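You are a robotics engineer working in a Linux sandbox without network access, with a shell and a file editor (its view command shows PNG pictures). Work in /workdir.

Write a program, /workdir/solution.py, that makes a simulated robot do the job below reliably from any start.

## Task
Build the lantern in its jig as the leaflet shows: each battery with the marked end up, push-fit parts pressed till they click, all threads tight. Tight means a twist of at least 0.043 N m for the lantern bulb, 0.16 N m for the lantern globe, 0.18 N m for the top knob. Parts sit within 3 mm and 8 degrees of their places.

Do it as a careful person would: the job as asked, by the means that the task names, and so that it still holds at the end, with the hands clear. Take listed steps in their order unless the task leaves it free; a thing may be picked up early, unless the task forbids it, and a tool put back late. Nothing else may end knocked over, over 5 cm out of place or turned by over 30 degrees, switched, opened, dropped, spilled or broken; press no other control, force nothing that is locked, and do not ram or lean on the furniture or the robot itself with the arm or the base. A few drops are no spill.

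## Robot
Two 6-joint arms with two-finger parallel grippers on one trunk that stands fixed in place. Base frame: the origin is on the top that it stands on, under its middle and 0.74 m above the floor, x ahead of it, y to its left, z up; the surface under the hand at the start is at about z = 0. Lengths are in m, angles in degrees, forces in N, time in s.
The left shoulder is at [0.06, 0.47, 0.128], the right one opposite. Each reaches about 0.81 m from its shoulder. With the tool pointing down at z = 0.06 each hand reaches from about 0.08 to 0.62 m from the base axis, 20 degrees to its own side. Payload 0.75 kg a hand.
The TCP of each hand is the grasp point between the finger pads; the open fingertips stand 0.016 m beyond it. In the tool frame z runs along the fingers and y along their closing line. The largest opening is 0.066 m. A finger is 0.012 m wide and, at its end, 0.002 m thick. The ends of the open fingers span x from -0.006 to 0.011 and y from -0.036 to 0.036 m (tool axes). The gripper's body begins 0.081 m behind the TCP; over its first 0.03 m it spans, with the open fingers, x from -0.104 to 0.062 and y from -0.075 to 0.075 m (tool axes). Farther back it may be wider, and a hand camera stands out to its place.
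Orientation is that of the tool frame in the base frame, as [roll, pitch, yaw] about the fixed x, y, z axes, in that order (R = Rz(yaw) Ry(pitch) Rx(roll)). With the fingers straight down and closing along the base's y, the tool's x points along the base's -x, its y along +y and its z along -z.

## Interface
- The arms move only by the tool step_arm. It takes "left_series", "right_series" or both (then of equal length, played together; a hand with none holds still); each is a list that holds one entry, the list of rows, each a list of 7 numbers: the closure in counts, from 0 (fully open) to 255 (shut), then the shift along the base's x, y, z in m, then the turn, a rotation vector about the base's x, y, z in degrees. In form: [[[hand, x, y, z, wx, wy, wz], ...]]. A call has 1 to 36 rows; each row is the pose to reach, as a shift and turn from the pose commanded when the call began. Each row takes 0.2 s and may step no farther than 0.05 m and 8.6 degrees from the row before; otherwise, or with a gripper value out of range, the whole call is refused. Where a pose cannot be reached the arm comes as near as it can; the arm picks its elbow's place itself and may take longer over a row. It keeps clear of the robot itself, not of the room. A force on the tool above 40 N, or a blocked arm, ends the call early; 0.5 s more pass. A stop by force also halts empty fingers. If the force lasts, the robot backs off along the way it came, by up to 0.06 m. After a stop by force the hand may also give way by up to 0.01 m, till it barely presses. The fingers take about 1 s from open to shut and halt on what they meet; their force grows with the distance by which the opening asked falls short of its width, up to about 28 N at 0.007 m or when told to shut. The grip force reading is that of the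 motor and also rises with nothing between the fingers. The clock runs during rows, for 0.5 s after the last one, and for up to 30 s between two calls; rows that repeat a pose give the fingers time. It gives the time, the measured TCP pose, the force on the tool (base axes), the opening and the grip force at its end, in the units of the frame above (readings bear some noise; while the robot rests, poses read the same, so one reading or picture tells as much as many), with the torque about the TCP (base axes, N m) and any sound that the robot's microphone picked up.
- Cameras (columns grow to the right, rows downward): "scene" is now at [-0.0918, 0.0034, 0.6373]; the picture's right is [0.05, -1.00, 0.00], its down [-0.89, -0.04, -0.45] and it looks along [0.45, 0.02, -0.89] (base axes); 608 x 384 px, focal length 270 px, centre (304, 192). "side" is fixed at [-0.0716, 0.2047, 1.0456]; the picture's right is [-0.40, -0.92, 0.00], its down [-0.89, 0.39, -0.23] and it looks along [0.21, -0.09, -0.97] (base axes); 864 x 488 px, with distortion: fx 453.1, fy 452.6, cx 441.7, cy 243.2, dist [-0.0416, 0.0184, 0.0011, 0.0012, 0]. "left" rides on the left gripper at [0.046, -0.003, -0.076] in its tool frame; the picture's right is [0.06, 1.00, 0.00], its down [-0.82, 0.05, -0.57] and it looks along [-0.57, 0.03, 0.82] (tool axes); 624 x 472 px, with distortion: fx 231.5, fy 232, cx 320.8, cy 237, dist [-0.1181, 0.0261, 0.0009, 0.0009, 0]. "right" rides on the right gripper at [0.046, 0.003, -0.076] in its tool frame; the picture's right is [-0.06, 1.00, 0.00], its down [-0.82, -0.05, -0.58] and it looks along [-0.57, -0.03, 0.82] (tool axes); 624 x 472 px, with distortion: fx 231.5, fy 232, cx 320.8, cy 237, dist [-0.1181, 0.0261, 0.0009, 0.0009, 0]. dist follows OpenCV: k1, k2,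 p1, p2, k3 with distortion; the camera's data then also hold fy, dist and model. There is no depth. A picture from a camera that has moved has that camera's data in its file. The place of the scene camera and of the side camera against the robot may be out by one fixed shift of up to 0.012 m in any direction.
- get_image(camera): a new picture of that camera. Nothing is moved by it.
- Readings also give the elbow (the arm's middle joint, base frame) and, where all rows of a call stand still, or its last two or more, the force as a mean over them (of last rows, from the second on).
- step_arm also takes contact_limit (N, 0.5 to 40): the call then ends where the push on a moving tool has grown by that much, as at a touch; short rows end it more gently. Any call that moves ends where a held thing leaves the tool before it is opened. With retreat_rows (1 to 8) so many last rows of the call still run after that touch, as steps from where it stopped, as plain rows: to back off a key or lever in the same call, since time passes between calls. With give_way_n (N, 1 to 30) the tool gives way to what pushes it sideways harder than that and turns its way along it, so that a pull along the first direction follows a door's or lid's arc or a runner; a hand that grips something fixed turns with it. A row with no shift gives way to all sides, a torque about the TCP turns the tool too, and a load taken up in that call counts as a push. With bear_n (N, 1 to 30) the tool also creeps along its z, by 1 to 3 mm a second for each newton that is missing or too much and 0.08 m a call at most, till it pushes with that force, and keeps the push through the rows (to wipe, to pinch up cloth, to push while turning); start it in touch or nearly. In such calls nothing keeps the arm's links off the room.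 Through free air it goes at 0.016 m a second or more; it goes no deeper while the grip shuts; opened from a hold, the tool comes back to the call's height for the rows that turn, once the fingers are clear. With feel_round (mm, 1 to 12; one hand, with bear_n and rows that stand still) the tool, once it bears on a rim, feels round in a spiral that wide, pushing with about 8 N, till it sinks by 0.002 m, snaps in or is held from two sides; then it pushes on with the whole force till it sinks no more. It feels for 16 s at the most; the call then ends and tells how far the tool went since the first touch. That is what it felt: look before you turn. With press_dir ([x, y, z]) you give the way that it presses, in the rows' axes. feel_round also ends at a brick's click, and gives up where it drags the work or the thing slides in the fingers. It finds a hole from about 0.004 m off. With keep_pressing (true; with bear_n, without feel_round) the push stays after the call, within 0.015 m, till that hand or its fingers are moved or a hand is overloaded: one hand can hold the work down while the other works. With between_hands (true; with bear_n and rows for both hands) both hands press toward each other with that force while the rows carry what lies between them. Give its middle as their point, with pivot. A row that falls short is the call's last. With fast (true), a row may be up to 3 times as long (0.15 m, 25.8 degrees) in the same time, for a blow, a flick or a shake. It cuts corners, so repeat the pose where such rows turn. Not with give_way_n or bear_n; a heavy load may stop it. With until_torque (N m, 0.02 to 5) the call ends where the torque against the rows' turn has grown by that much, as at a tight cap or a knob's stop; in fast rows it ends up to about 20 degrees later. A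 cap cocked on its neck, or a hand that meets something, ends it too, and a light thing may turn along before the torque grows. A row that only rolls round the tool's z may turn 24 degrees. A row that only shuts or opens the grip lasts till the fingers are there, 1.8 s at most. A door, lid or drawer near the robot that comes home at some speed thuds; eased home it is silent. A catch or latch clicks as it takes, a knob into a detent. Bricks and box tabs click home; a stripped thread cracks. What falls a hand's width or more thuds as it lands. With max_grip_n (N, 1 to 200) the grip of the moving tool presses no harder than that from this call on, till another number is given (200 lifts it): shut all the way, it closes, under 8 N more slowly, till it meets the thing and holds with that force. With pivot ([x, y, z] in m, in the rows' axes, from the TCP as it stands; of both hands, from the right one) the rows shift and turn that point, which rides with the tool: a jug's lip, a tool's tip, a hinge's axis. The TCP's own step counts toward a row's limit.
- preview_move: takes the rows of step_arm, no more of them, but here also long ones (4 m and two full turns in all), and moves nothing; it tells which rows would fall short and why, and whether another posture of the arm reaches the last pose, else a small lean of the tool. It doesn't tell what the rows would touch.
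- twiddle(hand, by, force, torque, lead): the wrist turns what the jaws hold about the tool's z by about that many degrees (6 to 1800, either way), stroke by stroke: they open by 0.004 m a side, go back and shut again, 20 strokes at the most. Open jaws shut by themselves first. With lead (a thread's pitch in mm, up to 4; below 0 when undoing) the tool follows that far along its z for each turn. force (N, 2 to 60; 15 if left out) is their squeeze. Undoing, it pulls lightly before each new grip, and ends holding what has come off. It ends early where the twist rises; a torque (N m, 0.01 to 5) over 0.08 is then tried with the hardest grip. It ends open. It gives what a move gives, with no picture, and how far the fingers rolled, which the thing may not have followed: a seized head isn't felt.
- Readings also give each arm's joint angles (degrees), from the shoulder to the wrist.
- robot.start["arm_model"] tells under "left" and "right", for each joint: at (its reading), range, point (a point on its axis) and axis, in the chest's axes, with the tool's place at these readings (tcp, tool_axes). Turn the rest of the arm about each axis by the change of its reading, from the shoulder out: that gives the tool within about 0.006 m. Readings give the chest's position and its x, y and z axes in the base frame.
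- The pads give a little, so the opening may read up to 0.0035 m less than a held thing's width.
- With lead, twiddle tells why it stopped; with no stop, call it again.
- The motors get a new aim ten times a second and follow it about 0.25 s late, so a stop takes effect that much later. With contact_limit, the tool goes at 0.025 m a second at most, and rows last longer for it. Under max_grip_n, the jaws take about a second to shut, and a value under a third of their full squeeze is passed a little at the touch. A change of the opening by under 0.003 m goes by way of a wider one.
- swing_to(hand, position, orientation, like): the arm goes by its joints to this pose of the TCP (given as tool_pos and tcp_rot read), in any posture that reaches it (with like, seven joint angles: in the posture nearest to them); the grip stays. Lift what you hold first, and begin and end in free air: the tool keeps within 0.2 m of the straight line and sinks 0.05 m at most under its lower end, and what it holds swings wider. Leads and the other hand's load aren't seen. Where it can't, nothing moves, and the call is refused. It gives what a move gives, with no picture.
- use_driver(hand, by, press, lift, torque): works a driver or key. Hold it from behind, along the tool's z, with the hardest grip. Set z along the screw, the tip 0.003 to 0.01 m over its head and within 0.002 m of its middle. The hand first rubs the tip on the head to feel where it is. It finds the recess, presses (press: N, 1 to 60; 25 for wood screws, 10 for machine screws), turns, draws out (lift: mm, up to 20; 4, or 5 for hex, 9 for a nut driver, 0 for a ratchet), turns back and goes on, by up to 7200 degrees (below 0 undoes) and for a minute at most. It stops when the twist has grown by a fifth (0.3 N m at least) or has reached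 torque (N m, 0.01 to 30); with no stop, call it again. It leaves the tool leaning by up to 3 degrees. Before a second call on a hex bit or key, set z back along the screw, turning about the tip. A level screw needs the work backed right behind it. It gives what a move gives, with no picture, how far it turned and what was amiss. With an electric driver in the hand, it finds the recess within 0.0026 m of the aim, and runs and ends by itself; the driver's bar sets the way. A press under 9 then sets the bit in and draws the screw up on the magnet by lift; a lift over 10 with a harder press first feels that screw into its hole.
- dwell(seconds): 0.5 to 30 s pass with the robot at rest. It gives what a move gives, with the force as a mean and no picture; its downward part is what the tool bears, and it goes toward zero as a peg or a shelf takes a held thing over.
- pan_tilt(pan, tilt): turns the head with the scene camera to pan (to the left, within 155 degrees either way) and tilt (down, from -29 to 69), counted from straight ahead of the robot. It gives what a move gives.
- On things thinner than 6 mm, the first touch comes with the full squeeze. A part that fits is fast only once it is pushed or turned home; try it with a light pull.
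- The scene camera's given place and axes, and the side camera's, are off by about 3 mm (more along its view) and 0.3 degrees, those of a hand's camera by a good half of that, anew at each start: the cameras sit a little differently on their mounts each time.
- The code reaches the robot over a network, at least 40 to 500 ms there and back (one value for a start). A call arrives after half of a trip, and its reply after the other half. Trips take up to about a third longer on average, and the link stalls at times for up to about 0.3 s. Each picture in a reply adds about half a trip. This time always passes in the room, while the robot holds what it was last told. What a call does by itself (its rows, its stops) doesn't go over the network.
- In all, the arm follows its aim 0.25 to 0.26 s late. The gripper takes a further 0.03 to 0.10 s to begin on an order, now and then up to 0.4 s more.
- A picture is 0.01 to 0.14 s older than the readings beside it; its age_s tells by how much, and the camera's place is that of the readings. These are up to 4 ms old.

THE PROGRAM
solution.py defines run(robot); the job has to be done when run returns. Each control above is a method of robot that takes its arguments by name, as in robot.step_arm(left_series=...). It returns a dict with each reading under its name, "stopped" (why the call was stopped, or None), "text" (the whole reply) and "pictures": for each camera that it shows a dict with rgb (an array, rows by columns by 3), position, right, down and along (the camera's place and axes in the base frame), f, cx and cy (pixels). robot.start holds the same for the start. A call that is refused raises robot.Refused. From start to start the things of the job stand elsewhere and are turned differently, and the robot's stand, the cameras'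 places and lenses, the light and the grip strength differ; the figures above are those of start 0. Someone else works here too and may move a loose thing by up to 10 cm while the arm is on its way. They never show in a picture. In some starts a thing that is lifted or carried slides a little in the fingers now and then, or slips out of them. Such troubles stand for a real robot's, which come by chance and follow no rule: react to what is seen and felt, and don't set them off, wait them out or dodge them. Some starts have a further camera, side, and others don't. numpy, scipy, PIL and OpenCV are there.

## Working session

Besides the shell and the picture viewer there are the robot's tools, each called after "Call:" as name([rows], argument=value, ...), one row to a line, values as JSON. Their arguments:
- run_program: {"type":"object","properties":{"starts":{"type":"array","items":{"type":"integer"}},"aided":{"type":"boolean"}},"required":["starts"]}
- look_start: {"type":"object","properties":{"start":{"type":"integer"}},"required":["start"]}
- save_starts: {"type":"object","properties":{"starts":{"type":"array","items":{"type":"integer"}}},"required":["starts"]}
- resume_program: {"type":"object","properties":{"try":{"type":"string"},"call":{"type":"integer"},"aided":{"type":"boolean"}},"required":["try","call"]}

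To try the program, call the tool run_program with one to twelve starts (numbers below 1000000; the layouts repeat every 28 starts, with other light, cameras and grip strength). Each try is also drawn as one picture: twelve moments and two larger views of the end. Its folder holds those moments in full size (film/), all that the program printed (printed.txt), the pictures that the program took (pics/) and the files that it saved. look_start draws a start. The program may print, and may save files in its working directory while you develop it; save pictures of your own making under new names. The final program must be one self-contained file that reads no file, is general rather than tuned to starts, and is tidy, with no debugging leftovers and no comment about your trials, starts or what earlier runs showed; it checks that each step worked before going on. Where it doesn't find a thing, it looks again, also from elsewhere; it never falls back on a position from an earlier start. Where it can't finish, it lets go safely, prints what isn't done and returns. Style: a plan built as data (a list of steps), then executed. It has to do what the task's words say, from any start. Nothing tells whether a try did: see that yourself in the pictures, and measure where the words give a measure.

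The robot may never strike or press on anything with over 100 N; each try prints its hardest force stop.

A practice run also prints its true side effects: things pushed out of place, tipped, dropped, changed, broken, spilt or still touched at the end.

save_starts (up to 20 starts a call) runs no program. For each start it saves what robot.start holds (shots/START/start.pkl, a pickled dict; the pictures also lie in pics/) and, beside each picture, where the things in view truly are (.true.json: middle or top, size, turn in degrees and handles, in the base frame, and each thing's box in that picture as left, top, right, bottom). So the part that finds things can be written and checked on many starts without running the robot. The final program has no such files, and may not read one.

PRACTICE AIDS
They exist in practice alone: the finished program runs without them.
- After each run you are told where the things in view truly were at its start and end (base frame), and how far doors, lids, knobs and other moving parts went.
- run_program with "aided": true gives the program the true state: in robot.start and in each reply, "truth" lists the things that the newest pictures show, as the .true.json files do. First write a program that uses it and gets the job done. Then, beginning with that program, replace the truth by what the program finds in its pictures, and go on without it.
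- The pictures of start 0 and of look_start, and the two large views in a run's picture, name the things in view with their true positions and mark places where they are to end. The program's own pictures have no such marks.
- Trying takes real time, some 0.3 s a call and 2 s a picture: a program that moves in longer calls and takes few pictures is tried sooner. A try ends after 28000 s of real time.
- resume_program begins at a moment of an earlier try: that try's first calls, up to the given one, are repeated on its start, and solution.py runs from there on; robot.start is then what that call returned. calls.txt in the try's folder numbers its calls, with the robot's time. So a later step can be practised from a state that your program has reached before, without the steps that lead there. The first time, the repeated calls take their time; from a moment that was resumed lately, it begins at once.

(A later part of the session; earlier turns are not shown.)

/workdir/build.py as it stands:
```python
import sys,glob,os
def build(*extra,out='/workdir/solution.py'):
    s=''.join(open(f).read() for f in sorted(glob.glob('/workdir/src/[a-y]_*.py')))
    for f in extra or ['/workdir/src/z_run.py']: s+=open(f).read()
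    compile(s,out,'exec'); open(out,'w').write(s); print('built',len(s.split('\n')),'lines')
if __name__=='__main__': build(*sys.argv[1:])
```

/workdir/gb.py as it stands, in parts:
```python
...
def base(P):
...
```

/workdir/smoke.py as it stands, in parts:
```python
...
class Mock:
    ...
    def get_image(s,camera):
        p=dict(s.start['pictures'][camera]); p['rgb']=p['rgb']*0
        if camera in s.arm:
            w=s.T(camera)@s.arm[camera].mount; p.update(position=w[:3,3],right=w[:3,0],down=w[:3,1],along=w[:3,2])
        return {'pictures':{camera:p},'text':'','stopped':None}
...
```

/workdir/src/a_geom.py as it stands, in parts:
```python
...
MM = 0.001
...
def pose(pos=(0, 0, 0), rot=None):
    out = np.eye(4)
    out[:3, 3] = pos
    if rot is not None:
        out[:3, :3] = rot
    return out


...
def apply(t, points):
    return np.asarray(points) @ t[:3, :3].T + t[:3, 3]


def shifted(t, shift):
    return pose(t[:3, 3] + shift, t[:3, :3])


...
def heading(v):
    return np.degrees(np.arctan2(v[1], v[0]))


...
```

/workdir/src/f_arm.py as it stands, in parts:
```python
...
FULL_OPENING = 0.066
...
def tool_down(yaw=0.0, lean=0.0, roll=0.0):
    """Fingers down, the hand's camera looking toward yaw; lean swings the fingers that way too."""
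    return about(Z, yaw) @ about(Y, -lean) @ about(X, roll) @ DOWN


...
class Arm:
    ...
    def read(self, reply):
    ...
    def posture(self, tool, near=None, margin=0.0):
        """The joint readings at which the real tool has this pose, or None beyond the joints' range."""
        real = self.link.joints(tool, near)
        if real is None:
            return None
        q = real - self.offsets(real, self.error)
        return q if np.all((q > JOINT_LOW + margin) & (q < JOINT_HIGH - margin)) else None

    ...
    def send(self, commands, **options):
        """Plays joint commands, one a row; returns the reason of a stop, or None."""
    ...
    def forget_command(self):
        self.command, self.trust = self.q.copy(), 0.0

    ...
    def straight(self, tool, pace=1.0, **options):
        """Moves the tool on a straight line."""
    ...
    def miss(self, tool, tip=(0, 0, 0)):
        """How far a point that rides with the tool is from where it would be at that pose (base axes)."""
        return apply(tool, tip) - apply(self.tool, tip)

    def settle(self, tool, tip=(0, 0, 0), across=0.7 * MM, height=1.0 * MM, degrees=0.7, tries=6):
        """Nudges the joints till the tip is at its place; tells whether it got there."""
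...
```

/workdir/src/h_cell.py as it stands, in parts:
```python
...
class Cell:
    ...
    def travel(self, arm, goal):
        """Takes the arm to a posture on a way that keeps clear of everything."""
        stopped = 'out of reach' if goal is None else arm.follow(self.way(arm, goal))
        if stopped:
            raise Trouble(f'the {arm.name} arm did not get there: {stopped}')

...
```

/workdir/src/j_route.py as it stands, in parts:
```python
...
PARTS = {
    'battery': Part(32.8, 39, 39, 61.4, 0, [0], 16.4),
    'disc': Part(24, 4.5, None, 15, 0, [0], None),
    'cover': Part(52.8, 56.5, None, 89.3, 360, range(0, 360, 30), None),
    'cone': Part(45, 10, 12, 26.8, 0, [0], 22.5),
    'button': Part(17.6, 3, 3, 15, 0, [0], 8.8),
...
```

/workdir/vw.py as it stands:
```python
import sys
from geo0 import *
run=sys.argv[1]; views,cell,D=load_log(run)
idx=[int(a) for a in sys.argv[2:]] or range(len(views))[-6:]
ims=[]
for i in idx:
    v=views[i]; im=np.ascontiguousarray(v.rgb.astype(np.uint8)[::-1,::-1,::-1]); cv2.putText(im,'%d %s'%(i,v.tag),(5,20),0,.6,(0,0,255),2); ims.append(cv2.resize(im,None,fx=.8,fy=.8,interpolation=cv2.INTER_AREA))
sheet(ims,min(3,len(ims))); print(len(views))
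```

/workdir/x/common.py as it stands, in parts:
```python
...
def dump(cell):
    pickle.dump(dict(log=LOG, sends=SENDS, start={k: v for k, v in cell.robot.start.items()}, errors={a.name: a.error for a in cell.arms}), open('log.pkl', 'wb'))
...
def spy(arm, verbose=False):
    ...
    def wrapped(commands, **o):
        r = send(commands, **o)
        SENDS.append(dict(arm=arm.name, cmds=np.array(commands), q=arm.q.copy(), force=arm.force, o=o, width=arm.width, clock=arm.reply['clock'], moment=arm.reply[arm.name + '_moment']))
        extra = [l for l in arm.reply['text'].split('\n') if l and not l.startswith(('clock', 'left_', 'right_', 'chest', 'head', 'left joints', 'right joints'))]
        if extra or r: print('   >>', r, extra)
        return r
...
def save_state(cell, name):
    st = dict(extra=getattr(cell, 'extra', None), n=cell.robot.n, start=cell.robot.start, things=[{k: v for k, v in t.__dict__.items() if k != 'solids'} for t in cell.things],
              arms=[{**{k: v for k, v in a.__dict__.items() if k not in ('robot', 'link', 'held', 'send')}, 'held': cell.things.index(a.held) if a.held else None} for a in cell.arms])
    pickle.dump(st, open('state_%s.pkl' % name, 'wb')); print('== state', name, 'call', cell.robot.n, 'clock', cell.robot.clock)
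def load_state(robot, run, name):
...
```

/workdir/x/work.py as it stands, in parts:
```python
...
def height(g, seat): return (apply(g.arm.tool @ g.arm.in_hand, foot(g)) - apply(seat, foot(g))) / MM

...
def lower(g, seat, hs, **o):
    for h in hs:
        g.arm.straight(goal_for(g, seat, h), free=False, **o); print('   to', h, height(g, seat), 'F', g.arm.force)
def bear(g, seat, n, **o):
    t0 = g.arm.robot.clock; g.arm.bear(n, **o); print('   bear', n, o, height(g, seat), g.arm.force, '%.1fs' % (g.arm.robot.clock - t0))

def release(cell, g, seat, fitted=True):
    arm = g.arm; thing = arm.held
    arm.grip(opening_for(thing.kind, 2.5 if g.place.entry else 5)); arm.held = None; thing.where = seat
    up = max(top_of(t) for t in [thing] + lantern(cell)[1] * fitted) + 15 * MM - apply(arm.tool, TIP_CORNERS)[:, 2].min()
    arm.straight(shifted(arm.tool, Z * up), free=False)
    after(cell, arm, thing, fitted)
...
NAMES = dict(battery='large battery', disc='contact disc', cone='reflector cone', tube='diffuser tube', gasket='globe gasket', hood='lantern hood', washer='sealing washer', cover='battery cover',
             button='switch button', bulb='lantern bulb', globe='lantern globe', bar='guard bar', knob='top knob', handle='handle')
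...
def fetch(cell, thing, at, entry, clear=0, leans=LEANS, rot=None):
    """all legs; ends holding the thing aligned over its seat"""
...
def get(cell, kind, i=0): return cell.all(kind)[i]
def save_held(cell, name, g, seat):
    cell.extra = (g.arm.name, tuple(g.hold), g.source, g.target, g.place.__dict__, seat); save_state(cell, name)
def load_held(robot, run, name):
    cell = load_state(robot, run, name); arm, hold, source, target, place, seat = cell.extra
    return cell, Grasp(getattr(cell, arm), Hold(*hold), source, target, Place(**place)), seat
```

Call:
resume_program(try="015_start0", call=68, aided=true)

```text
start 0: the program ran to its end; ended at 246 s after 112 calls; force stops 0; side effects: none; picture: runs/016_start0/film.png
truly, at the start (base frame, m): large battery middle [0.203, -0.061, 0.031], turned 83.0 degrees; large battery middle [0.096, 0.149, 0.031], turned 46.0 degrees; large battery middle [0.169, 0.167, 0.031], turned 113.0 degrees; large battery middle [0.277, 0.288, 0.031], turned -63.0 degrees; contact disc middle [0.083, 0.28, 0.008], turned 47.0 degrees; reflector cone middle [0.231, -0.199, 0.014], turned 151.0 degrees; diffuser tube middle [0.41, 0.03, 0.024], turned -138.0 degrees; globe gasket middle [0.407, 0.17, 0.004], turned 115.0 degrees; lantern hood middle [0.311, 0.433, 0.009], turned 146.0 degrees; sealing washer middle [0.259, -0.009, 0.004], turned -105.0 degrees; battery cover middle [0.39, 0.28, 0.045], turned -90.0 degrees; switch button middle [0.258, -0.12, 0.008], turned 47.0 degrees; lantern bulb middle [0.299, -0.277, 0.019], turned 102.0 degrees; lantern globe middle [0.153, 0.065, 0.062], turned 131.0 degrees; guard bar middle [0.322, -0.049, 0.058], turned -79.0 degrees; guard bar middle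 [0.331, -0.094, 0.058], turned -79.0 degrees
truly, at the end (base frame, m): large battery middle [0.273, 0.092, 0.041], turned 39.0 degrees; large battery middle [0.318, 0.138, 0.041], turned -166.0 degrees; large battery middle [0.272, 0.139, 0.041], turned 128.0 degrees; large battery middle [0.318, 0.092, 0.041], turned -80.0 degrees; contact disc middle [0.295, 0.116, 0.079], turned 17.0 degrees; reflector cone middle [0.231, -0.199, 0.014], turned 151.0 degrees; diffuser tube middle [0.41, 0.03, 0.024], turned -138.0 degrees; globe gasket middle [0.407, 0.17, 0.004], turned 115.0 degrees; lantern hood middle [0.311, 0.433, 0.009], turned 146.0 degrees; sealing washer middle [0.259, -0.009, 0.004], turned -105.0 degrees; battery cover middle [0.295, 0.115, 0.084], turned -90.0 degrees; switch button middle [0.258, -0.12, 0.008], turned 47.0 degrees; lantern bulb middle [0.299, -0.277, 0.019], turned 102.0 degrees; lantern globe middle [0.153, 0.065, 0.062], turned 131.0 degrees; guard bar middle [0.322, -0.049, 0.058], turned -79.0 degrees; guard bar middle [0.331, -0.094, 0.058], turned -79.0 degrees
 the left tool went since the first touch: [0.0014, 0.001, -0.0006]
   bear 8 {'feel_round': 3} [ 3.12 -2.47 -1.78] [-1.18 -1.1   8.01] 20.7s
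  after [ 0.53 -0.81 -1.09] [-0.3  -0.36  0.01] agree 0.94 48
== state bat2 call 130 clock 195.8
plan disc left lean 0 cost 1.13 to [302.21 115.75  71.39] call 130
  over [0.   0.16 0.12] [ 0.06  0.05 -0.01] agree 0.97 235
 at 5      miss [-0.12  0.56 -0.03] rot [0.32 0.11 0.14] F [0.8 0.9 2.1] w 35.7
 grip      miss [-0.14  0.64  0.08] rot [ 0.34  0.01 -0.07] F [ 0.1 -3.4  5. ] w 22.9
  in hand lifted [-0.31 -0.79  0.28] [-0.19 -0.14  0.  ] agree 0.89 178 sd [0.06 0.06 0.1  0.26 0.17 1.49] w 22.9
  in hand above [-0.03 -0.01 -0.07] [0.01 0.14 0.  ] agree 0.89 178 sd [0.06 0.06 0.1  0.24 0.18 1.49] w 22.9
  lantern [0.34 0.49 0.02] [-0.02 -0.   -0.23] seen [ 1.42  0.82  0.61 -0.08 -0.24 -0.27] agree 0.83 124
  aligned True 5 [-0.03  0.44 13.32] F [ 4.8 -7.1 -0.2]
== state disc_over call 146 clock 213.7
   to 8 [-0.78 -0.14  8.  ] F [ 0.6 -2.3  2.7]
   to 2 [-0.68  0.04  1.69] F [ 0.9 -2.4  2.9]
   to -2 [-0.58  0.14 -0.72] F [ 1.3 -1.8 11.1]
   to -5 [-0.33 -0.13 -0.79] F [ 0.4 -2.  17.2]
  after [-0.04  0.   -0.66] [ 0.21  0.34 -0.  ] agree 0.98 213
== state disc call 153 clock 219.3
plan cover left lean 0 cost 1.01 to [302.54 116.25  37.52] call 153
  over [-0.48  0.12 -0.1 ] [ 0.    0.06 -0.  ] agree 0.94 586
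 at 4      miss [ 0.31 -0.47 -0.54] rot [-0.22 -0.02 -0.15] F [ 2.7 -2.1  3.6] w 64.8
 grip      miss [ 0.41 -0.27 -0.15] rot [-0.13  0.02 -0.14] F [ 4.5 -2.2  1.9] w 51.2
  in hand lifted [-0.2  -0.79  0.12] [-0.02 -0.03 -0.06] agree 0.91 473 sd [0.08 0.08 0.07 0.08 0.08 0.06] w 51.2
  in hand high [ 0.01 -0.01  0.03] [ 0.02 -0.   -0.  ] agree 0.91 473 sd [0.08 0.08 0.07 0.08 0.08 0.06] w 51.2
  in hand above [0.   0.01 0.01] [-0.01  0.01  0.01] agree 0.91 473 sd [0.08 0.08 0.07 0.08 0.08 0.06] w 51.2
  lantern [0. 0. 0.] [0. 0. 0.] seen [0. 0. 0. 0. 0. 0.] agree 0.00 0
  aligned True 7 [-0.44 -0.23 11.72] F [-1.5  0.6 -5. ]
== state cover_over call 170 clock 237.3
   to 7 [ 0.2  -0.13  7.16] F [ 1.  -1.9  1.5]
   to 4 [-0.09 -0.05  4.32] F [-1.5  1.5 -0.1]
   >> 173 heard: snap
   to 1 [ 0.83 -0.97  1.87] F [ 3.1 -2.5  3.4]
   to -1 [ 0.63 -1.08  1.27] F [ 3.2 -3.3 11. ]
   to -3 [ 0.63 -1.08  1.27] F [ 0.8 -1.3 11.8]
   to -5 [ 0.63 -1.08  1.27] F [ 0.5 -0.2 16.4]
   to -7 [ 0.84 -1.41  0.99] F [-0.3 -0.6 18.7]
  after [0.25 0.02 1.07] [ 0.06  0.14 -0.03] agree 0.95 583
== state cover call 180 clock 245.4
```

```bash
cd /workdir; grep -n ">>\|bear\|!" runs/016_start0/printed.txt | cut -c1-420; cat > x/e4.py <<'EOF'

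def run(robot):
    cell = load_state(robot, '016', 'cover'); base = get(cell, 'base')
    get(cell, 'cover').where = base.where @ pose((0, 0, .0385))
    try:
        g, seat = fetch(cell, get(cell, 'cone'), (0, 0, 99), 29, leans=[0]); save_held(cell, 'cone_over', g, seat)
        lower(g, seat, (25, 20, 12, 6, 2, 0, -2)); save_held(cell, 'cone_low', g, seat); release(cell, g, shifted(seat, -Z * .006)); save_state(cell, 'cone')
        g, seat = fetch(cell, get(cell, 'button'), (-43.3, 0, 92.9), 9, 15); save_held(cell, 'button_over', g, seat)
        lower(g, seat, (7, 4, 1, -1, -3, -5)); release(cell, g, seat); save_state(cell, 'button')
        g, seat = fetch(cell, get(cell, 'bulb'), (0, 0, 117), 11, leans=[0]); save_held(cell, 'bulb_over', g, seat)
        lower(g, seat, (9, 7, 5, 3)); save_held(cell, 'bulb_low', g, seat)
    finally:
        dump(cell)
EOF
python3 build.py x/common.py x/work.py x/e4.py
```

```text
1:! later moment
2:! later moment
39:   >> 127 the left tool went since the first touch: [0.0014, 0.001, -0.0006]
40:   bear 8 {'feel_round': 3} [ 3.12 -2.47 -1.78] [-1.18 -1.1   8.01] 20.7s
70:   >> 173 heard: snap
built 1427 lines
```

Call:
resume_program(try="016_start0", call=180, aided=true)

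```text
start 0: the program ran to its end; ended at 386 s after 112 calls; force stops 1, the hardest at 43 N; side effects: lt bulb is still touched; picture: runs/017_start0/film.png
truly, at the start (base frame, m): large battery middle [0.203, -0.061, 0.031], turned 83.0 degrees; large battery middle [0.096, 0.149, 0.031], turned 46.0 degrees; large battery middle [0.169, 0.167, 0.031], turned 113.0 degrees; large battery middle [0.277, 0.288, 0.031], turned -63.0 degrees; contact disc middle [0.083, 0.28, 0.008], turned 47.0 degrees; reflector cone middle [0.231, -0.199, 0.014], turned 151.0 degrees; diffuser tube middle [0.41, 0.03, 0.024], turned -138.0 degrees; globe gasket middle [0.407, 0.17, 0.004], turned 115.0 degrees; lantern hood middle [0.311, 0.433, 0.009], turned 146.0 degrees; sealing washer middle [0.259, -0.009, 0.004], turned -105.0 degrees; battery cover middle [0.39, 0.28, 0.045], turned -90.0 degrees; switch button middle [0.258, -0.12, 0.008], turned 47.0 degrees; lantern bulb middle [0.299, -0.277, 0.019], turned 102.0 degrees; lantern globe middle [0.153, 0.065, 0.062], turned 131.0 degrees; guard bar middle [0.322, -0.049, 0.058], turned -79.0 degrees; guard bar middle [0.331, -0.094, 0.058], turned -79.0 degrees
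truly, at the end (base frame, m): large battery middle [0.273, 0.092, 0.041], turned 39.0 degrees; large battery middle [0.318, 0.138, 0.041], turned -166.0 degrees; large battery middle [0.272, 0.139, 0.041], turned 128.0 degrees; large battery middle [0.318, 0.092, 0.041], turned -79.0 degrees; contact disc middle [0.295, 0.116, 0.079], turned 20.0 degrees; reflector cone middle [0.295, 0.115, 0.107], turned 107.0 degrees; diffuser tube middle [0.41, 0.03, 0.024], turned -138.0 degrees; globe gasket middle [0.407, 0.17, 0.004], turned 115.0 degrees; lantern hood middle [0.311, 0.433, 0.009], turned 146.0 degrees; sealing washer middle [0.259, -0.009, 0.004], turned -105.0 degrees; battery cover middle [0.296, 0.115, 0.084], turned -90.0 degrees; switch button middle [0.253, 0.115, 0.101], turned 107.0 degrees; lantern bulb middle [0.296, 0.115, 0.139], turned 72.0 degrees; lantern globe middle [0.153, 0.065, 0.062], turned 131.0 degrees; guard bar middle [0.322, -0.049, 0.058], turned -79.0 degrees; guard bar middle [0.331, -0.094, 0.058], turned -79.0 degrees
grip      miss [-0.46  0.25  0.51] rot [ 0.01 -0.05  0.32] F [-2.1 -2.3 -0.3] w 15.5
   >> 264 stops so far: 1, the hardest at 43 N
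  in hand lifted [-1.52  1.46  1.61] [-0.62 -3.03  0.  ] agree 0.75 36 sd [0.21 0.25 0.63 0.56 0.54 1.49] w 15.2
   >> 266 stops so far: 1, the hardest at 43 N
  in hand above [-0.21 -0.09  0.09] [ 0.5  -0.35  0.03] agree 0.74 38 sd [0.24 0.29 0.64 0.64 0.66 1.49] w 15.2
   >> 268 stops so far: 1, the hardest at 43 N
  aligned True 2 [-0.37 -0.38  1.98] F [1.1 2.2 2.8]
   >> 269 stops so far: 1, the hardest at 43 N
   to -1.5 [ 0.33 -0.6  -0.83] F [1.6 1.3 5.6]
   >> 270 stops so far: 1, the hardest at 43 N
   >> 271 stops so far: 1, the hardest at 43 N
  after [-0.58 -1.07  0.96] [ 0.36 -0.77 -0.  ] agree 0.92 48
plan bulb left lean 0 cost 1.18 to [303.08 116.03 117.12] call 272
   >> 273 stops so far: 1, the hardest at 43 N
   >> 274 stops so far: 1, the hardest at 43 N
  over [0.14 0.27 0.15] [-0.03  0.01  0.  ] agree 0.93 55
   >> 276 stops so far: 1, the hardest at 43 N
   >> 277 stops so far: 1, the hardest at 43 N
   >> 278 stops so far: 1, the hardest at 43 N
 at 3      miss [-0.41  0.58  0.65] rot [0.24 0.1  0.12] F [-1.   9.9  0.1] w 28.8
   >> 279 stops so far: 1, the hardest at 43 N
 grip      miss [-0.31  1.57  0.34] rot [0.36 0.03 0.12] F [ 0.2 -5.9  0.5] w 15.2
   >> 280 stops so far: 1, the hardest at 43 N
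  in hand lifted [-1.6  -0.65  0.15] [-0.33 -2.21  0.  ] agree 0.87 31 sd [0.21 0.23 0.57 0.45 0.58 1.49] w 15.2
   >> 282 stops so far: 1, the hardest at 43 N
   >> 283 stops so far: 1, the hardest at 43 N
   >> 284 stops so far: 1, the hardest at 43 N
   >> 285 stops so far: 1, the hardest at 43 N
  in hand above [-0.   -0.32 -0.32] [ 0.57 -0.11  0.02] agree 0.83 31 sd [0.2  0.27 0.55 0.52 0.51 1.49] w 15.2
  lantern [ 0.07 -0.04  0.  ] [ 0.    0.01 -0.01] seen [-0.   -0.03  0.02  0.01  0.04 -0.01] agree 0.89 559
   >> 287 stops so far: 1, the hardest at 43 N
   >> 288 stops so far: 1, the hardest at 43 N
  aligned True 6 [-0.21 -0.05 13.76] F [ 4.8 -7.6  1.7]
== state bulb_over call 288 clock 382.7
   >> 289 stops so far: 1, the hardest at 43 N
   to 9 [-0.08  0.31  9.05] F [-2.8  0.7  2.4]
   >> 290 stops so far: 1, the hardest at 43 N
   to 7 [-0.32 -0.35  7.14] F [ 1.4 -2.9  3.6]
   >> 291 stops so far: 1, the hardest at 43 N
   to 5 [-0.11 -0.32  5.14] F [ 2.9 -5.6  2.7]
   >> 292 stops so far: 1, the hardest at 43 N
   to 3 [-0.62 -0.16  4.44] F [-2.4  1.7  6.2]
== state bulb_low call 292 clock 386.1
```

```bash
cd /workdir; sed -i "s/'left joints', 'right joints'))\]/'left joints', 'right joints', 'stops so far'))]/" x/common.py; grep -v "stops so far: 1, the hardest at 43 N$" runs/017_start0/printed.txt | cut -c1-150 | head -62; python3 vw.py 017 5 6 7 10 11 19
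```

```text
plan cone right lean 0 cost 3.16 to [140. -40.   0.] call 180
  over [0.26 0.17 0.06] [-0.04  0.03  0.01] agree 0.66 70
 at 3      miss [0.61 0.46 0.19] rot [-0.14  0.02 -0.  ] F [0.7 1.6 4.2] w 57.0
 grip      miss [0.52 0.26 0.38] rot [-0.23  0.05 -0.01] F [1.5 1.6 2.5] w 42.5
  in hand lifted [-0.39  0.63  0.11] [ 0.91 -0.7  -0.01] agree 0.67 62 sd [0.31 0.23 0.33 0.58 0.73 1.49] w 42.5
  in hand above [0.27 0.56 0.15] [-1.15  0.69  0.  ] agree 0.80 65 sd [0.13 0.16 0.23 0.4  0.55 1.49] w 42.5
  aligned True 2 [ 0.48 -0.84  2.42] F [1.1 2.  2.9]
   to -1.5 [ 0.35 -0.2   0.23] F [ 0.3 -0.6 10.9]
  after [ 0.22 -0.4   1.75] [-0.53 -0.76  0.  ] agree 0.76 70
plan cone left lean 0 cost 2.13 to [302.55 116.26  99.12] call 196
  over [0.15 0.19 0.35] [-0.19 -0.1  -0.  ] agree 0.77 71
 at 5      miss [-0.44  0.54  0.37] rot [ 0.1   0.03 -0.04] F [ 1.5 -6.4  0.4] w 57.3
 grip      miss [-0.62  0.75  0.35] rot [ 0.14  0.16 -0.04] F [ 0.9 -2.6  0.4] w 44.0
  in hand lifted [-0.66 -1.11 -0.31] [0.63 0.89 0.01] agree 0.55 65 sd [0.4  0.31 0.28 0.78 1.03 1.49] w 44.0
  in hand above [-0.3   0.39  0.3 ] [-0.92 -0.8   0.01] agree 0.74 67 sd [0.15 0.17 0.22 0.44 0.56 1.49] w 44.0
  lantern [ 0.17 -0.11  0.  ] [0.   0.01 0.01] seen [ 0.32 -0.42  0.07 -0.04  0.02  0.02] agree 0.94 381
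  aligned True 5 [-0.14  0.19 31.1 ] F [-4.   4.9 -2.6]
== state cone_over call 213 clock 295.3
   to 25 [-0.46 -0.5  25.7 ] F [ 0.7 -1.8  3. ]
   to 20 [-0.26 -0.41 20.7 ] F [ 0.9 -2.4  3.3]
   to 12 [-0.27  0.12 12.82] F [ 0.6 -2.1  3.8]
   to 6 [-0.56 -0.44  6.32] F [ 0.8 -2.4  2.6]
   to 2 [-0.15  0.01  3.53] F [ 0.5 -2.8  3.4]
   to 0 [-0.28  0.04  2.51] F [-0.6 -0.3  1.7]
   to -2 [-0.08  0.04  0.31] F [ 2.6 -4.7 13.5]
== state cone_low call 220 clock 300.7
  after [-0.59  0.39  2.87] [ 0.42 -1.45  0.01] agree 0.79 49
== state cone call 223 clock 303.0
plan button left lean 30 cost 2.60 to [259.43 116.22  93.03] call 223
  over [ 0.63  0.53 -0.29] [-0.04  0.01 -0.  ] agree 0.98 54
 at 5      miss [-0.14  0.26 -0.01] rot [ 0.3  -0.11 -0.1 ] F [-1.3  2.7 -0.9] w 29.8
 grip      miss [ 0.09  1.53 -0.65] rot [ 0.74 -0.08 -0.  ] F [ 1.8 -8.6 -1. ] w 17.0
  in hand lifted [-0.82 -0.84  0.4 ] [ 0.16 -0.42 -0.09] agree 0.97 37 sd [0.4  0.12 0.25 0.77 1.18 1.49] w 17.0
  in hand above [ 0.52 -0.   -0.75] [-0.22 -0.14  0.13] agree 0.85 39 sd [0.42 0.13 0.27 1.08 1.25 1.49] w 17.0
  lantern [ 0.32 -0.11  0.  ] [0.   0.01 0.07] seen [ 0.74 -0.24  0.16  0.02 -0.01  0.04] agree 0.80 260
  aligned True 9 [-0.18  0.16 10.5 ] F [-1.1  5.8 -0.7]
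== state button_over call 243 clock 326.3
   to 7 [ 0.41 -0.32  7.91] F [-0.4 -1.6  2.6]
   to 4 [ 0.57 -0.54  5.59] F [ 0.5 -2.3  3.5]
   to 1 [ 0.31 -0.07  1.74] F [ 0.2 -1.8  2.9]
   to -1 [ 0.2  -0.02  1.04] F [ 0.7 -2.1  5.6]
   to -3 [ 0.1  -0.4   0.12] F [-1.6 -1.3  8.1]
   to -5 [ 0.23 -0.55  0.03] F [-3.7  0.5 16.9]
  after [-1.03 -0.21  0.53] [ 0.02 -1.51  0.01] agree 0.95 60
== state button call 252 clock 333.5
plan bulb right lean 0 cost 3.71 to [140. -40.   0.] call 252
  over [ 0.01 -0.03  0.02] [-0.04  0.05  0.  ] agree 0.94 57
 at 7      miss [-0.25  0.06  0.72] rot [-0.04 -0.14  0.32] F [ 1.1  0.6 -2.5] w 28.5
 grip      miss [-0.46  0.25  0.51] rot [ 0.01 -0.05  0.32] F [-2.1 -2.3 -0.3] w 15.5
  in hand lifted [-1.52  1.46  1.61] [-0.62 -3.03  0.  ] agree 0.75 36 sd [0.21 0.25 0.63 0.56 0.54 1.49] w 15.2
  in hand above [-0.21 -0.09  0.09] [ 0.5  -0.35  0.03] agree 0.74 38 sd [0.24 0.29 0.64 0.64 0.66 1.49] w 15.2
  aligned True 2 [-0.37 -0.38  1.98] F [1.1 2.2 2.8]
   to -1.5 [ 0.33 -0.6  -0.83] F [1.6 1.3 5.6]
  after [-0.58 -1.07  0.96] [ 0.36 -0.77 -0.  ] agree 0.92 48
plan bulb left lean 0 cost 1.18 to [303.08 116.03 117.12] call 272
  over [0.14 0.27 0.15] [-0.03  0.01  0.  ] agree 0.93 55
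 at 3      miss [-0.41  0.58  0.65] rot [0.24 0.1  0.12] F [-1.   9.9  0.1] w 28.8
 grip      miss [-0.31  1.57  0.34] rot [0.36 0.03 0.12] F [ 0.2 -5.9  0.5] w 15.2
  in hand lifted [-1.6  -0.65  0.15] [-0.33 -2.21  0.  ] agree 0.87 31 sd [0.21 0.23 0.57 0.45 0.58 1.49] w 15.2
  in hand above [-0.   -0.32 -0.32] [ 0.57 -0.11  0.02] agree 0.83 31 sd [0.2  0.27 0.55 0.52 0.51 1.49] w 15.2
  lantern [ 0.07 -0.04  0.  ] [ 0.    0.01 -0.01] seen [-0.   -0.03  0.02  0.01  0.04 -0.01] agree 0.89 559
  aligned True 6 [-0.21 -0.05 13.76] F [ 4.8 -7.6  1.7]Traceback (most recent call last):
  File "/workdir/vw.py", line 7, in <module>
    v=views[i]; im=np.ascontiguousarray(v.rgb.astype(np.uint8)[::-1,::-1,::-1]); cv2.putText(im,'%d %s'%(i,v.tag),(5,20),0,.6,(0,0,255),2); ims.append(cv2.resize(im,None,fx=.8,fy=.8,interpolation=cv2.INTER_AREA))
      ~~~~~^^^
IndexError: list index out of range
```

View /workdir/v/a.png

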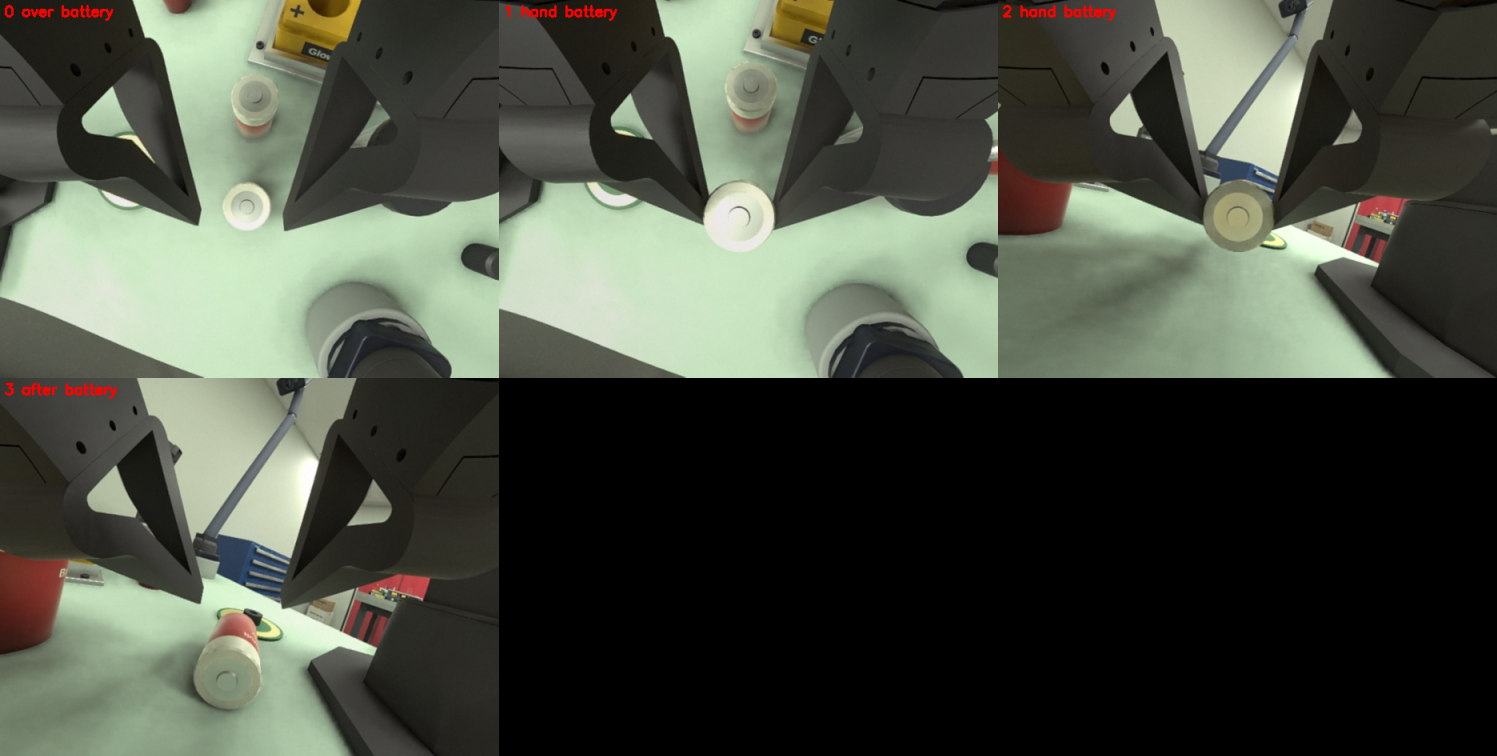

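```bash
cd /workdir; grep -n ">>" runs/017_start0/printed.txt | head -3 | cut -c1-300; ls runs/002_start1/pics | head -30; python3 - <<'EOF'
import cv2,glob,json,numpy as np
for f in sorted(glob.glob('/workdir/runs/00[2456]*/pics/*.png')): 
    j=json.load(open(f[:-4]+'.json'))
    if 'along' in j and j['along'][0]>.8 : print(f,np.round(j['position'],2),np.round(j['along'],2))
EOF
```

```text
2:   >> 181 stops so far: 1, the hardest at 43 N
3:   >> 182 stops so far: 1, the hardest at 43 N
5:   >> 184 stops so far: 1, the hardest at 43 N
000_left.json
000_left.png
000_right.json
000_right.png
000_scene.json
000_scene.png
000_side.json
000_side.png
/workdir/runs/004_start0/pics/003_left.png [0.29 0.24 0.3 ] [ 0.86  0.04 -0.51]
/workdir/runs/004_start0/pics/006_left.png [0.33 0.15 0.27] [ 0.86  0.03 -0.5 ]
/workdir/runs/004_start0/pics/008_left.png [0.33 0.05 0.26] [ 0.86  0.03 -0.5 ]
/workdir/runs/004_start0/pics/015_left.png [0.35 0.24 0.31] [ 0.85  0.04 -0.52]
/workdir/runs/004_start0/pics/018_left.png [0.35 0.1  0.32] [ 0.87  0.03 -0.5 ]
/workdir/runs/005_start0/pics/040_left.png [0.27 0.41 0.17] [ 0.83  0.02 -0.56]
/workdir/runs/006_start0/pics/035_left.png [0.22 0.12 0.17] [ 0.87  0.03 -0.49]
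/workdir/runs/006_start0/pics/141_left.png [0.22 0.43 0.09] [ 0.9   0.03 -0.42]
/workdir/runs/006_start28/pics/036_left.png [0.22 0.12 0.17] [ 0.87  0.02 -0.5 ]
/workdir/runs/006_start28/pics/146_left.png [0.22 0.43 0.09] [ 0.9   0.02 -0.43]
```

```bash
cd /workdir; head -3 runs/017_start0/printed.txt | cut -c1-200; head -3 runs/017_start0/calls.txt; grep -v "step_arm$\|get_image$" runs/017_start0/calls.txt | head; grep -v "step_arm$\|get_image$" runs/016_start0/calls.txt | head -3; python3 - <<'EOF'
import cv2,numpy as np
ims=[cv2.imread(f)[::-1,::-1] for f in ['/workdir/runs/004_start0/pics/015_left.png','/workdir/runs/004_start0/pics/018_left.png']]
cv2.imwrite('/workdir/v/a.png',np.hstack([cv2.resize(i[170:472,100:520],None,fx=1.9,fy=1.9,interpolation=cv2.INTER_CUBIC) for i in ims]))
EOF
```

```text
plan cone right lean 0 cost 3.16 to [140. -40.   0.] call 180
   >> 181 stops so far: 1, the hardest at 43 N
   >> 182 stops so far: 1, the hardest at 43 N
1 11.0 s step_arm
2 13.6 s step_arm
3 13.7 s get_image
```

View /workdir/v/a.png

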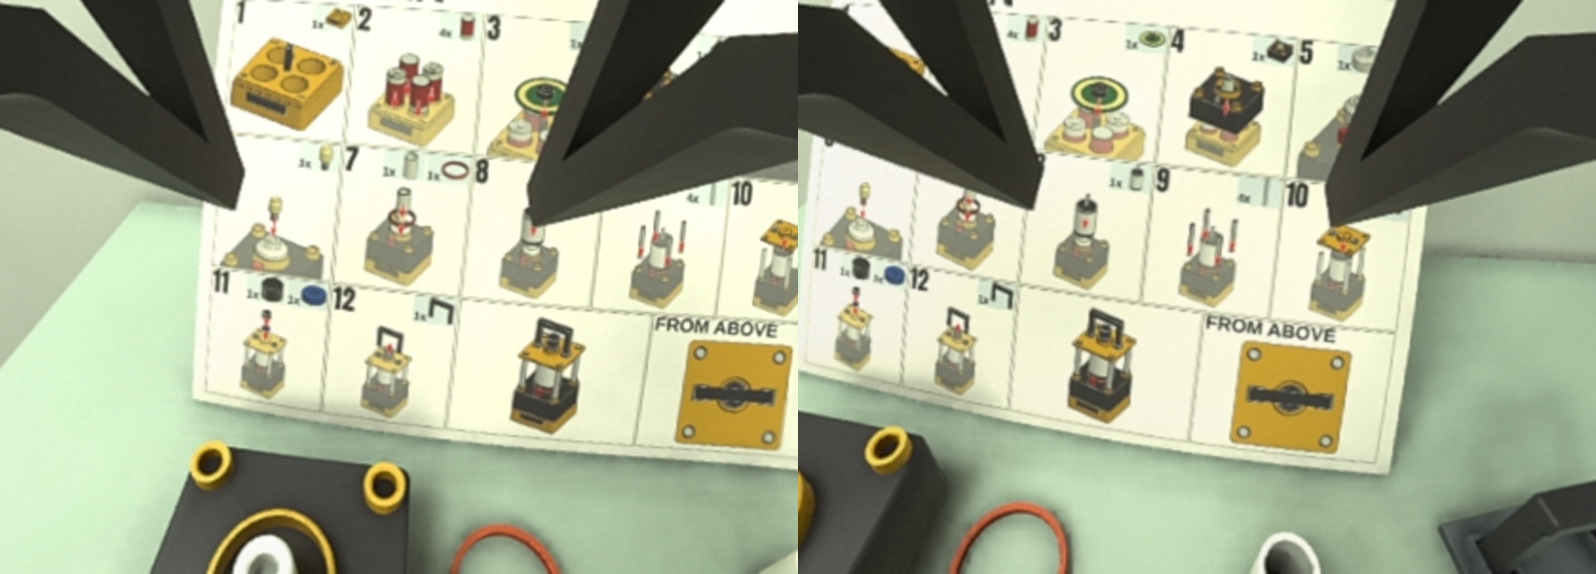

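```bash
cd /workdir; cat >> x/work.py <<'EOF'
def twiddle(g, seat, **o):
    arm = g.arm; t0 = arm.robot.clock; q = arm.q
    arm.read(arm.robot.twiddle(hand=arm.name, **o)); arm.forget_command()
    print('   twiddle', o, height(g, seat), 'F', arm.force, 'M', arm.reply[arm.name + '_moment'], 'w %.1f' % (arm.width / MM), 'dq', np.degrees(arm.q - q), '%.0fs' % (arm.robot.clock - t0))
def poke(cell, arm, at, width, forces, yaw=None):
    arm.closure = 255 * (1 - width / FULL_OPENING); arm.send([arm.command] * 4)
    yaw = heading(at - arm.link.shoulder) if yaw is None else yaw
    rot = tool_down(yaw); tool = pose(at - rot @ (np.array([3, 0, 16.3]) * MM), rot)
    cell.travel(arm, arm.posture(shifted(tool, Z * .04))); arm.settle(shifted(tool, Z * .003), across=1 * MM)
    for n in forces:
        arm.bear(n, rows=8); print('   poke', n, arm.miss(tool) / MM, arm.force)
    arm.straight(shifted(arm.tool, Z * .04), free=False)
EOF
cat > x/e5.py <<'EOF'

def run(robot):
    cell, g, seat = load_held(robot, '017', 'bulb_low'); base = get(cell, 'base'); L = cell.left
    try:
        bear(g, seat, 3)
        twiddle(g, seat, by=360, lead=1.5, torque=0.06, force=15)
        twiddle(g, seat, by=1080, lead=1.5, torque=0.06, force=15)
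        twiddle(g, seat, by=720, lead=1.5, torque=0.06, force=15)
        release(cell, g, seat); save_state(cell, 'bulb')
        poke(cell, L, apply(base.where, np.array([-43.3, 0, 108]) * MM), 0, (10, 20, 28), 0)
        poke(cell, L, apply(base.where, np.array([0, 0, 119.7]) * MM), .025, (10, 20, 28))
        save_state(cell, 'poked')
    finally:
        dump(cell)
EOF
python3 build.py x/common.py x/work.py x/e5.py
```

```text
built 1440 lines
```

Call:
resume_program(try="017_start0", call=292, aided=true)

```text
start 0: the program ran to its end; ended at 540 s after 27 calls; force stops 0; side effects: none; picture: runs/018_start0/film.png
truly, at the start (base frame, m): large battery middle [0.203, -0.061, 0.031], turned 83.0 degrees; large battery middle [0.096, 0.149, 0.031], turned 46.0 degrees; large battery middle [0.169, 0.167, 0.031], turned 113.0 degrees; large battery middle [0.277, 0.288, 0.031], turned -63.0 degrees; contact disc middle [0.083, 0.28, 0.008], turned 47.0 degrees; reflector cone middle [0.231, -0.199, 0.014], turned 151.0 degrees; diffuser tube middle [0.41, 0.03, 0.024], turned -138.0 degrees; globe gasket middle [0.407, 0.17, 0.004], turned 115.0 degrees; lantern hood middle [0.311, 0.433, 0.009], turned 146.0 degrees; sealing washer middle [0.259, -0.009, 0.004], turned -105.0 degrees; battery cover middle [0.39, 0.28, 0.045], turned -90.0 degrees; switch button middle [0.258, -0.12, 0.008], turned 47.0 degrees; lantern bulb middle [0.299, -0.277, 0.019], turned 102.0 degrees; lantern globe middle [0.153, 0.065, 0.062], turned 131.0 degrees; guard bar middle [0.322, -0.049, 0.058], turned -79.0 degrees; guard bar middle [0.331, -0.094, 0.058], turned -79.0 degrees
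truly, at the end (base frame, m): reflector cone middle [0.295, 0.115, 0.107], turned 107.0 degrees; diffuser tube middle [0.41, 0.03, 0.024], turned -138.0 degrees; globe gasket middle [0.407, 0.17, 0.004], turned 115.0 degrees; lantern hood middle [0.311, 0.433, 0.009], turned 146.0 degrees; sealing washer middle [0.259, -0.009, 0.004], turned -105.0 degrees; battery cover middle [0.295, 0.115, 0.084], turned -90.0 degrees; switch button middle [0.252, 0.115, 0.101], turned 107.0 degrees; lantern bulb middle [0.295, 0.115, 0.135], turned -105.0 degrees; lantern globe middle [0.153, 0.065, 0.062], turned 131.0 degrees; guard bar middle [0.322, -0.049, 0.058], turned -79.0 degrees; guard bar middle [0.331, -0.094, 0.058], turned -79.0 degrees; guard bar middle [0.339, -0.138, 0.058], turned -79.0 degrees; guard bar middle [0.347, -0.182, 0.058], turned -79.0 degrees; top knob middle [0.113, -0.106, 0.01], turned -117.0 degrees; carrying handle middle [0.437, -0.128, 0.045], turned -78.0 degrees; lantern tub middle [0.295, 0.115, 0.045], turned -90.0 degrees
   bear 3 {} [-1.11  0.49  3.62] [-1.91  1.41  1.6 ] 387.3s
   >> 294 fingers rolled: 360.0 | strokes: 4
   twiddle {'by': 360, 'lead': 1.5, 'torque': 0.06, 'force': 15} [ 1.48  3.48 -0.72] F [ 2.73 -3.85  2.2 ] M [0.06, 0.05, -0.01] w 65.4 dq [   0.38   -0.25    1.22   -0.66   -0.29 -109.1 ] 60s
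   >> 295 fingers rolled: 514.0 | strokes: 5 | stopped: the twist at the wrist rose to the torque asked for
   twiddle {'by': 1080, 'lead': 1.5, 'torque': 0.06, 'force': 15} [ 0.06  4.28 -1.87] F [-1.    1.08 -0.74] M [-0.02, -0.07, 0.01] w 25.7 dq [ 0.08  0.    0.23 -0.11 -0.48 41.76] 45s
   >> 296 fingers rolled: 0.0 | strokes: 2 | stopped: the twist at the wrist rose to the torque asked for
   twiddle {'by': 720, 'lead': 1.5, 'torque': 0.06, 'force': 15} [-0.3   3.74 -1.62] F [-1.27  1.18 -0.53] M [-0.06, -0.04, -0.04] w 26.0 dq [-0.06  0.06 -0.14  0.29  0.15 -3.82] 11s
  after [-0.12 -0.24 -0.01] [-1.65 -0.79  0.01] agree 0.90 52
== state bulb call 299 clock 505.5
   poke 10 [-1.13  0.92 -0.38] [-1.16  0.47 12.14]
   poke 20 [-1.22  1.12 -0.27] [-2.18  2.7  21.8 ]
   poke 28 [-1.42  1.41 -0.23] [-3.54  5.01 30.15]
   poke 10 [ 0.62  0.92 -0.77] [ 3.91 -5.54 11.17]
   poke 20 [ 0.64  0.73 -0.97] [ 0.84 -0.99 20.59]
   poke 28 [ 0.55  0.72 -0.98] [-1.07  1.87 30.51]
== state poked call 319 clock 540.0
```

```bash
cd /workdir; cat >> x/work.py <<'EOF'
def truth(cell, kind, cam='scene'):
    tr = cell.robot.get_image(camera=cam)['truth']; tr = tr['things'] if isinstance(tr, dict) else tr
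    return [(t['centre'], t['yaw'], t['tilt']) for t in tr if NAMES[kind] in t['name']]
def regrip(cell, arm, thing, width):
    arm.closure = 255 * (1 - min(width, FULL_OPENING) / FULL_OPENING); arm.send([arm.command] * 4)
    at = thing.where[:3, 3] + Z * (PARTS[thing.kind].tips + 16) * MM
    tool = pose(at, tool_down(heading(at - arm.link.shoulder)))
    cell.travel(arm, arm.posture(shifted(tool, Z * .07))); arm.settle(shifted(tool, Z * .025)); arm.settle(tool); return tool
def curve(cell, arm, thing, torques, force=15, lead=1.5):
    tool = regrip(cell, arm, thing, (PARTS[thing.kind].width + 10) * MM)
    print('  yaw', truth(cell, thing.kind, arm.name))
    for tq in torques:
        arm.read(arm.robot.twiddle(hand=arm.name, by=90, lead=lead, torque=tq, force=force)); arm.forget_command()
        print('  tq', tq, truth(cell, thing.kind, arm.name), arm.miss(tool) / MM, 'q6 %.0f w %.1f' % (np.degrees(arm.q[5]), arm.width / MM))
        if 'crack' in arm.reply['text']: break
        arm.closure = 255 * (1 - arm.width / FULL_OPENING); arm.settle(tool)
EOF
cat > x/e6.py <<'EOF'

def run(robot):
    cell = load_state(robot, '018', 'poked'); L = cell.left
    curve(cell, L, get(cell, 'bulb'), (.03, .045, .06, .075, .09, .11, .13, .16, .2, .25, .3, .4))
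EOF
python3 build.py x/common.py x/work.py x/e6.py
```

```text
built 1446 lines
```

Call:
resume_program(try="018_start0", call=319, aided=true)

```text
start 0: the program ran to its end; ended at 736 s after 83 calls; force stops 0; side effects: none; picture: runs/019_start0/film.png
truly, at the start (base frame, m): large battery middle [0.203, -0.061, 0.031], turned 83.0 degrees; large battery middle [0.096, 0.149, 0.031], turned 46.0 degrees; large battery middle [0.169, 0.167, 0.031], turned 113.0 degrees; large battery middle [0.277, 0.288, 0.031], turned -63.0 degrees; contact disc middle [0.083, 0.28, 0.008], turned 47.0 degrees; reflector cone middle [0.231, -0.199, 0.014], turned 151.0 degrees; diffuser tube middle [0.41, 0.03, 0.024], turned -138.0 degrees; globe gasket middle [0.407, 0.17, 0.004], turned 115.0 degrees; lantern hood middle [0.311, 0.433, 0.009], turned 146.0 degrees; sealing washer middle [0.259, -0.009, 0.004], turned -105.0 degrees; battery cover middle [0.39, 0.28, 0.045], turned -90.0 degrees; switch button middle [0.258, -0.12, 0.008], turned 47.0 degrees; lantern bulb middle [0.299, -0.277, 0.019], turned 102.0 degrees; lantern globe middle [0.153, 0.065, 0.062], turned 131.0 degrees; guard bar middle [0.322, -0.049, 0.058], turned -79.0 degrees; guard bar middle [0.331, -0.094, 0.058], turned -79.0 degrees
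truly, at the end (base frame, m): reflector cone middle [0.295, 0.115, 0.107], turned 107.0 degrees; diffuser tube middle [0.41, 0.03, 0.024], turned -138.0 degrees; globe gasket middle [0.407, 0.17, 0.004], turned 115.0 degrees; lantern hood middle [0.311, 0.433, 0.009], turned 146.0 degrees; sealing washer middle [0.259, -0.009, 0.004], turned -105.0 degrees; battery cover middle [0.295, 0.115, 0.084], turned -90.0 degrees; switch button middle [0.252, 0.115, 0.101], turned 106.0 degrees; lantern bulb middle [0.295, 0.115, 0.135], turned -106.0 degrees; lantern globe middle [0.153, 0.065, 0.062], turned 131.0 degrees; guard bar middle [0.322, -0.049, 0.058], turned -79.0 degrees; guard bar middle [0.331, -0.094, 0.058], turned -79.0 degrees; guard bar middle [0.339, -0.138, 0.058], turned -79.0 degrees; guard bar middle [0.347, -0.182, 0.058], turned -79.0 degrees; top knob middle [0.113, -0.106, 0.01], turned -117.0 degrees; carrying handle middle [0.437, -0.128, 0.045], turned -78.0 degrees; lantern tub middle [0.295, 0.115, 0.045], turned -90.0 degrees
  yaw [([0.295, 0.115, 0.135], -105.0, 0)]
   >> 334 fingers rolled: 0.0 | strokes: 2 | stopped: the twist at the wrist rose to the torque asked for
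  tq 0.03 [([0.295, 0.115, 0.135], -104.0, 0)] [ 0.57 -0.8  -0.19] q6 -4 w 25.7
   >> 337 fingers rolled: 0.0 | strokes: 2 | stopped: the twist at the wrist rose to the torque asked for
  tq 0.045 [([0.295, 0.115, 0.135], -104.0, 0)] [ 0.39 -0.57  1.16] q6 -5 w 25.7
   >> 340 fingers rolled: 0.0 | strokes: 2 | stopped: the twist at the wrist rose to the torque asked for
  tq 0.06 [([0.295, 0.115, 0.135], -106.0, 0)] [ 0.67 -0.9   0.22] q6 -12 w 25.7
   >> 344 fingers rolled: 0.0 | strokes: 2 | stopped: the twist at the wrist rose to the torque asked for
  tq 0.075 [([0.295, 0.115, 0.135], -106.0, 0)] [ 0.37 -0.89  0.31] q6 -11 w 25.7
   >> 350 fingers rolled: 8.0 | strokes: 2 | stopped: the twist at the wrist rose to the torque asked for
  tq 0.09 [([0.295, 0.115, 0.135], -106.0, 0)] [ 0.76 -1.29  2.  ] q6 -13 w 25.7
   >> 356 fingers rolled: 0.0 | strokes: 2 | stopped: the twist at the wrist rose to the torque asked for
  tq 0.11 [([0.295, 0.115, 0.135], -106.0, 0)] [ 0.08 -0.28  1.1 ] q6 -15 w 25.7
   >> 364 fingers rolled: 12.0 | strokes: 2 | stopped: the twist at the wrist rose to the torque asked for
  tq 0.13 [([0.295, 0.115, 0.135], -103.0, 0)] [ 0.18 -0.58  1.06] q6 -15 w 25.7
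   >> 367 fingers rolled: 90.0 | strokes: 2
  tq 0.16 [([0.295, 0.115, 0.135], -106.0, 0)] [-0.08  1.55 -0.91] q6 -92 w 25.7
   >> 374 fingers rolled: 90.0 | strokes: 2
  tq 0.2 [([0.295, 0.115, 0.135], -106.0, 0)] [-1.02 -0.37  0.75] q6 -92 w 25.7
   >> 382 fingers rolled: 90.0 | strokes: 2
  tq 0.25 [([0.295, 0.115, 0.135], -106.0, 0)] [-2.76 -2.41  1.06] q6 -93 w 26.4
   >> 388 fingers rolled: 90.0 | strokes: 2
  tq 0.3 [([0.295, 0.115, 0.135], -106.0, 0)] [1.81 1.35 0.88] q6 -92 w 25.7
   >> 396 fingers rolled: 90.0 | strokes: 2
  tq 0.4 [([0.295, 0.115, 0.135], -106.0, 0)] [-2.67 -2.23 -0.64] q6 -93 w 26.0
```

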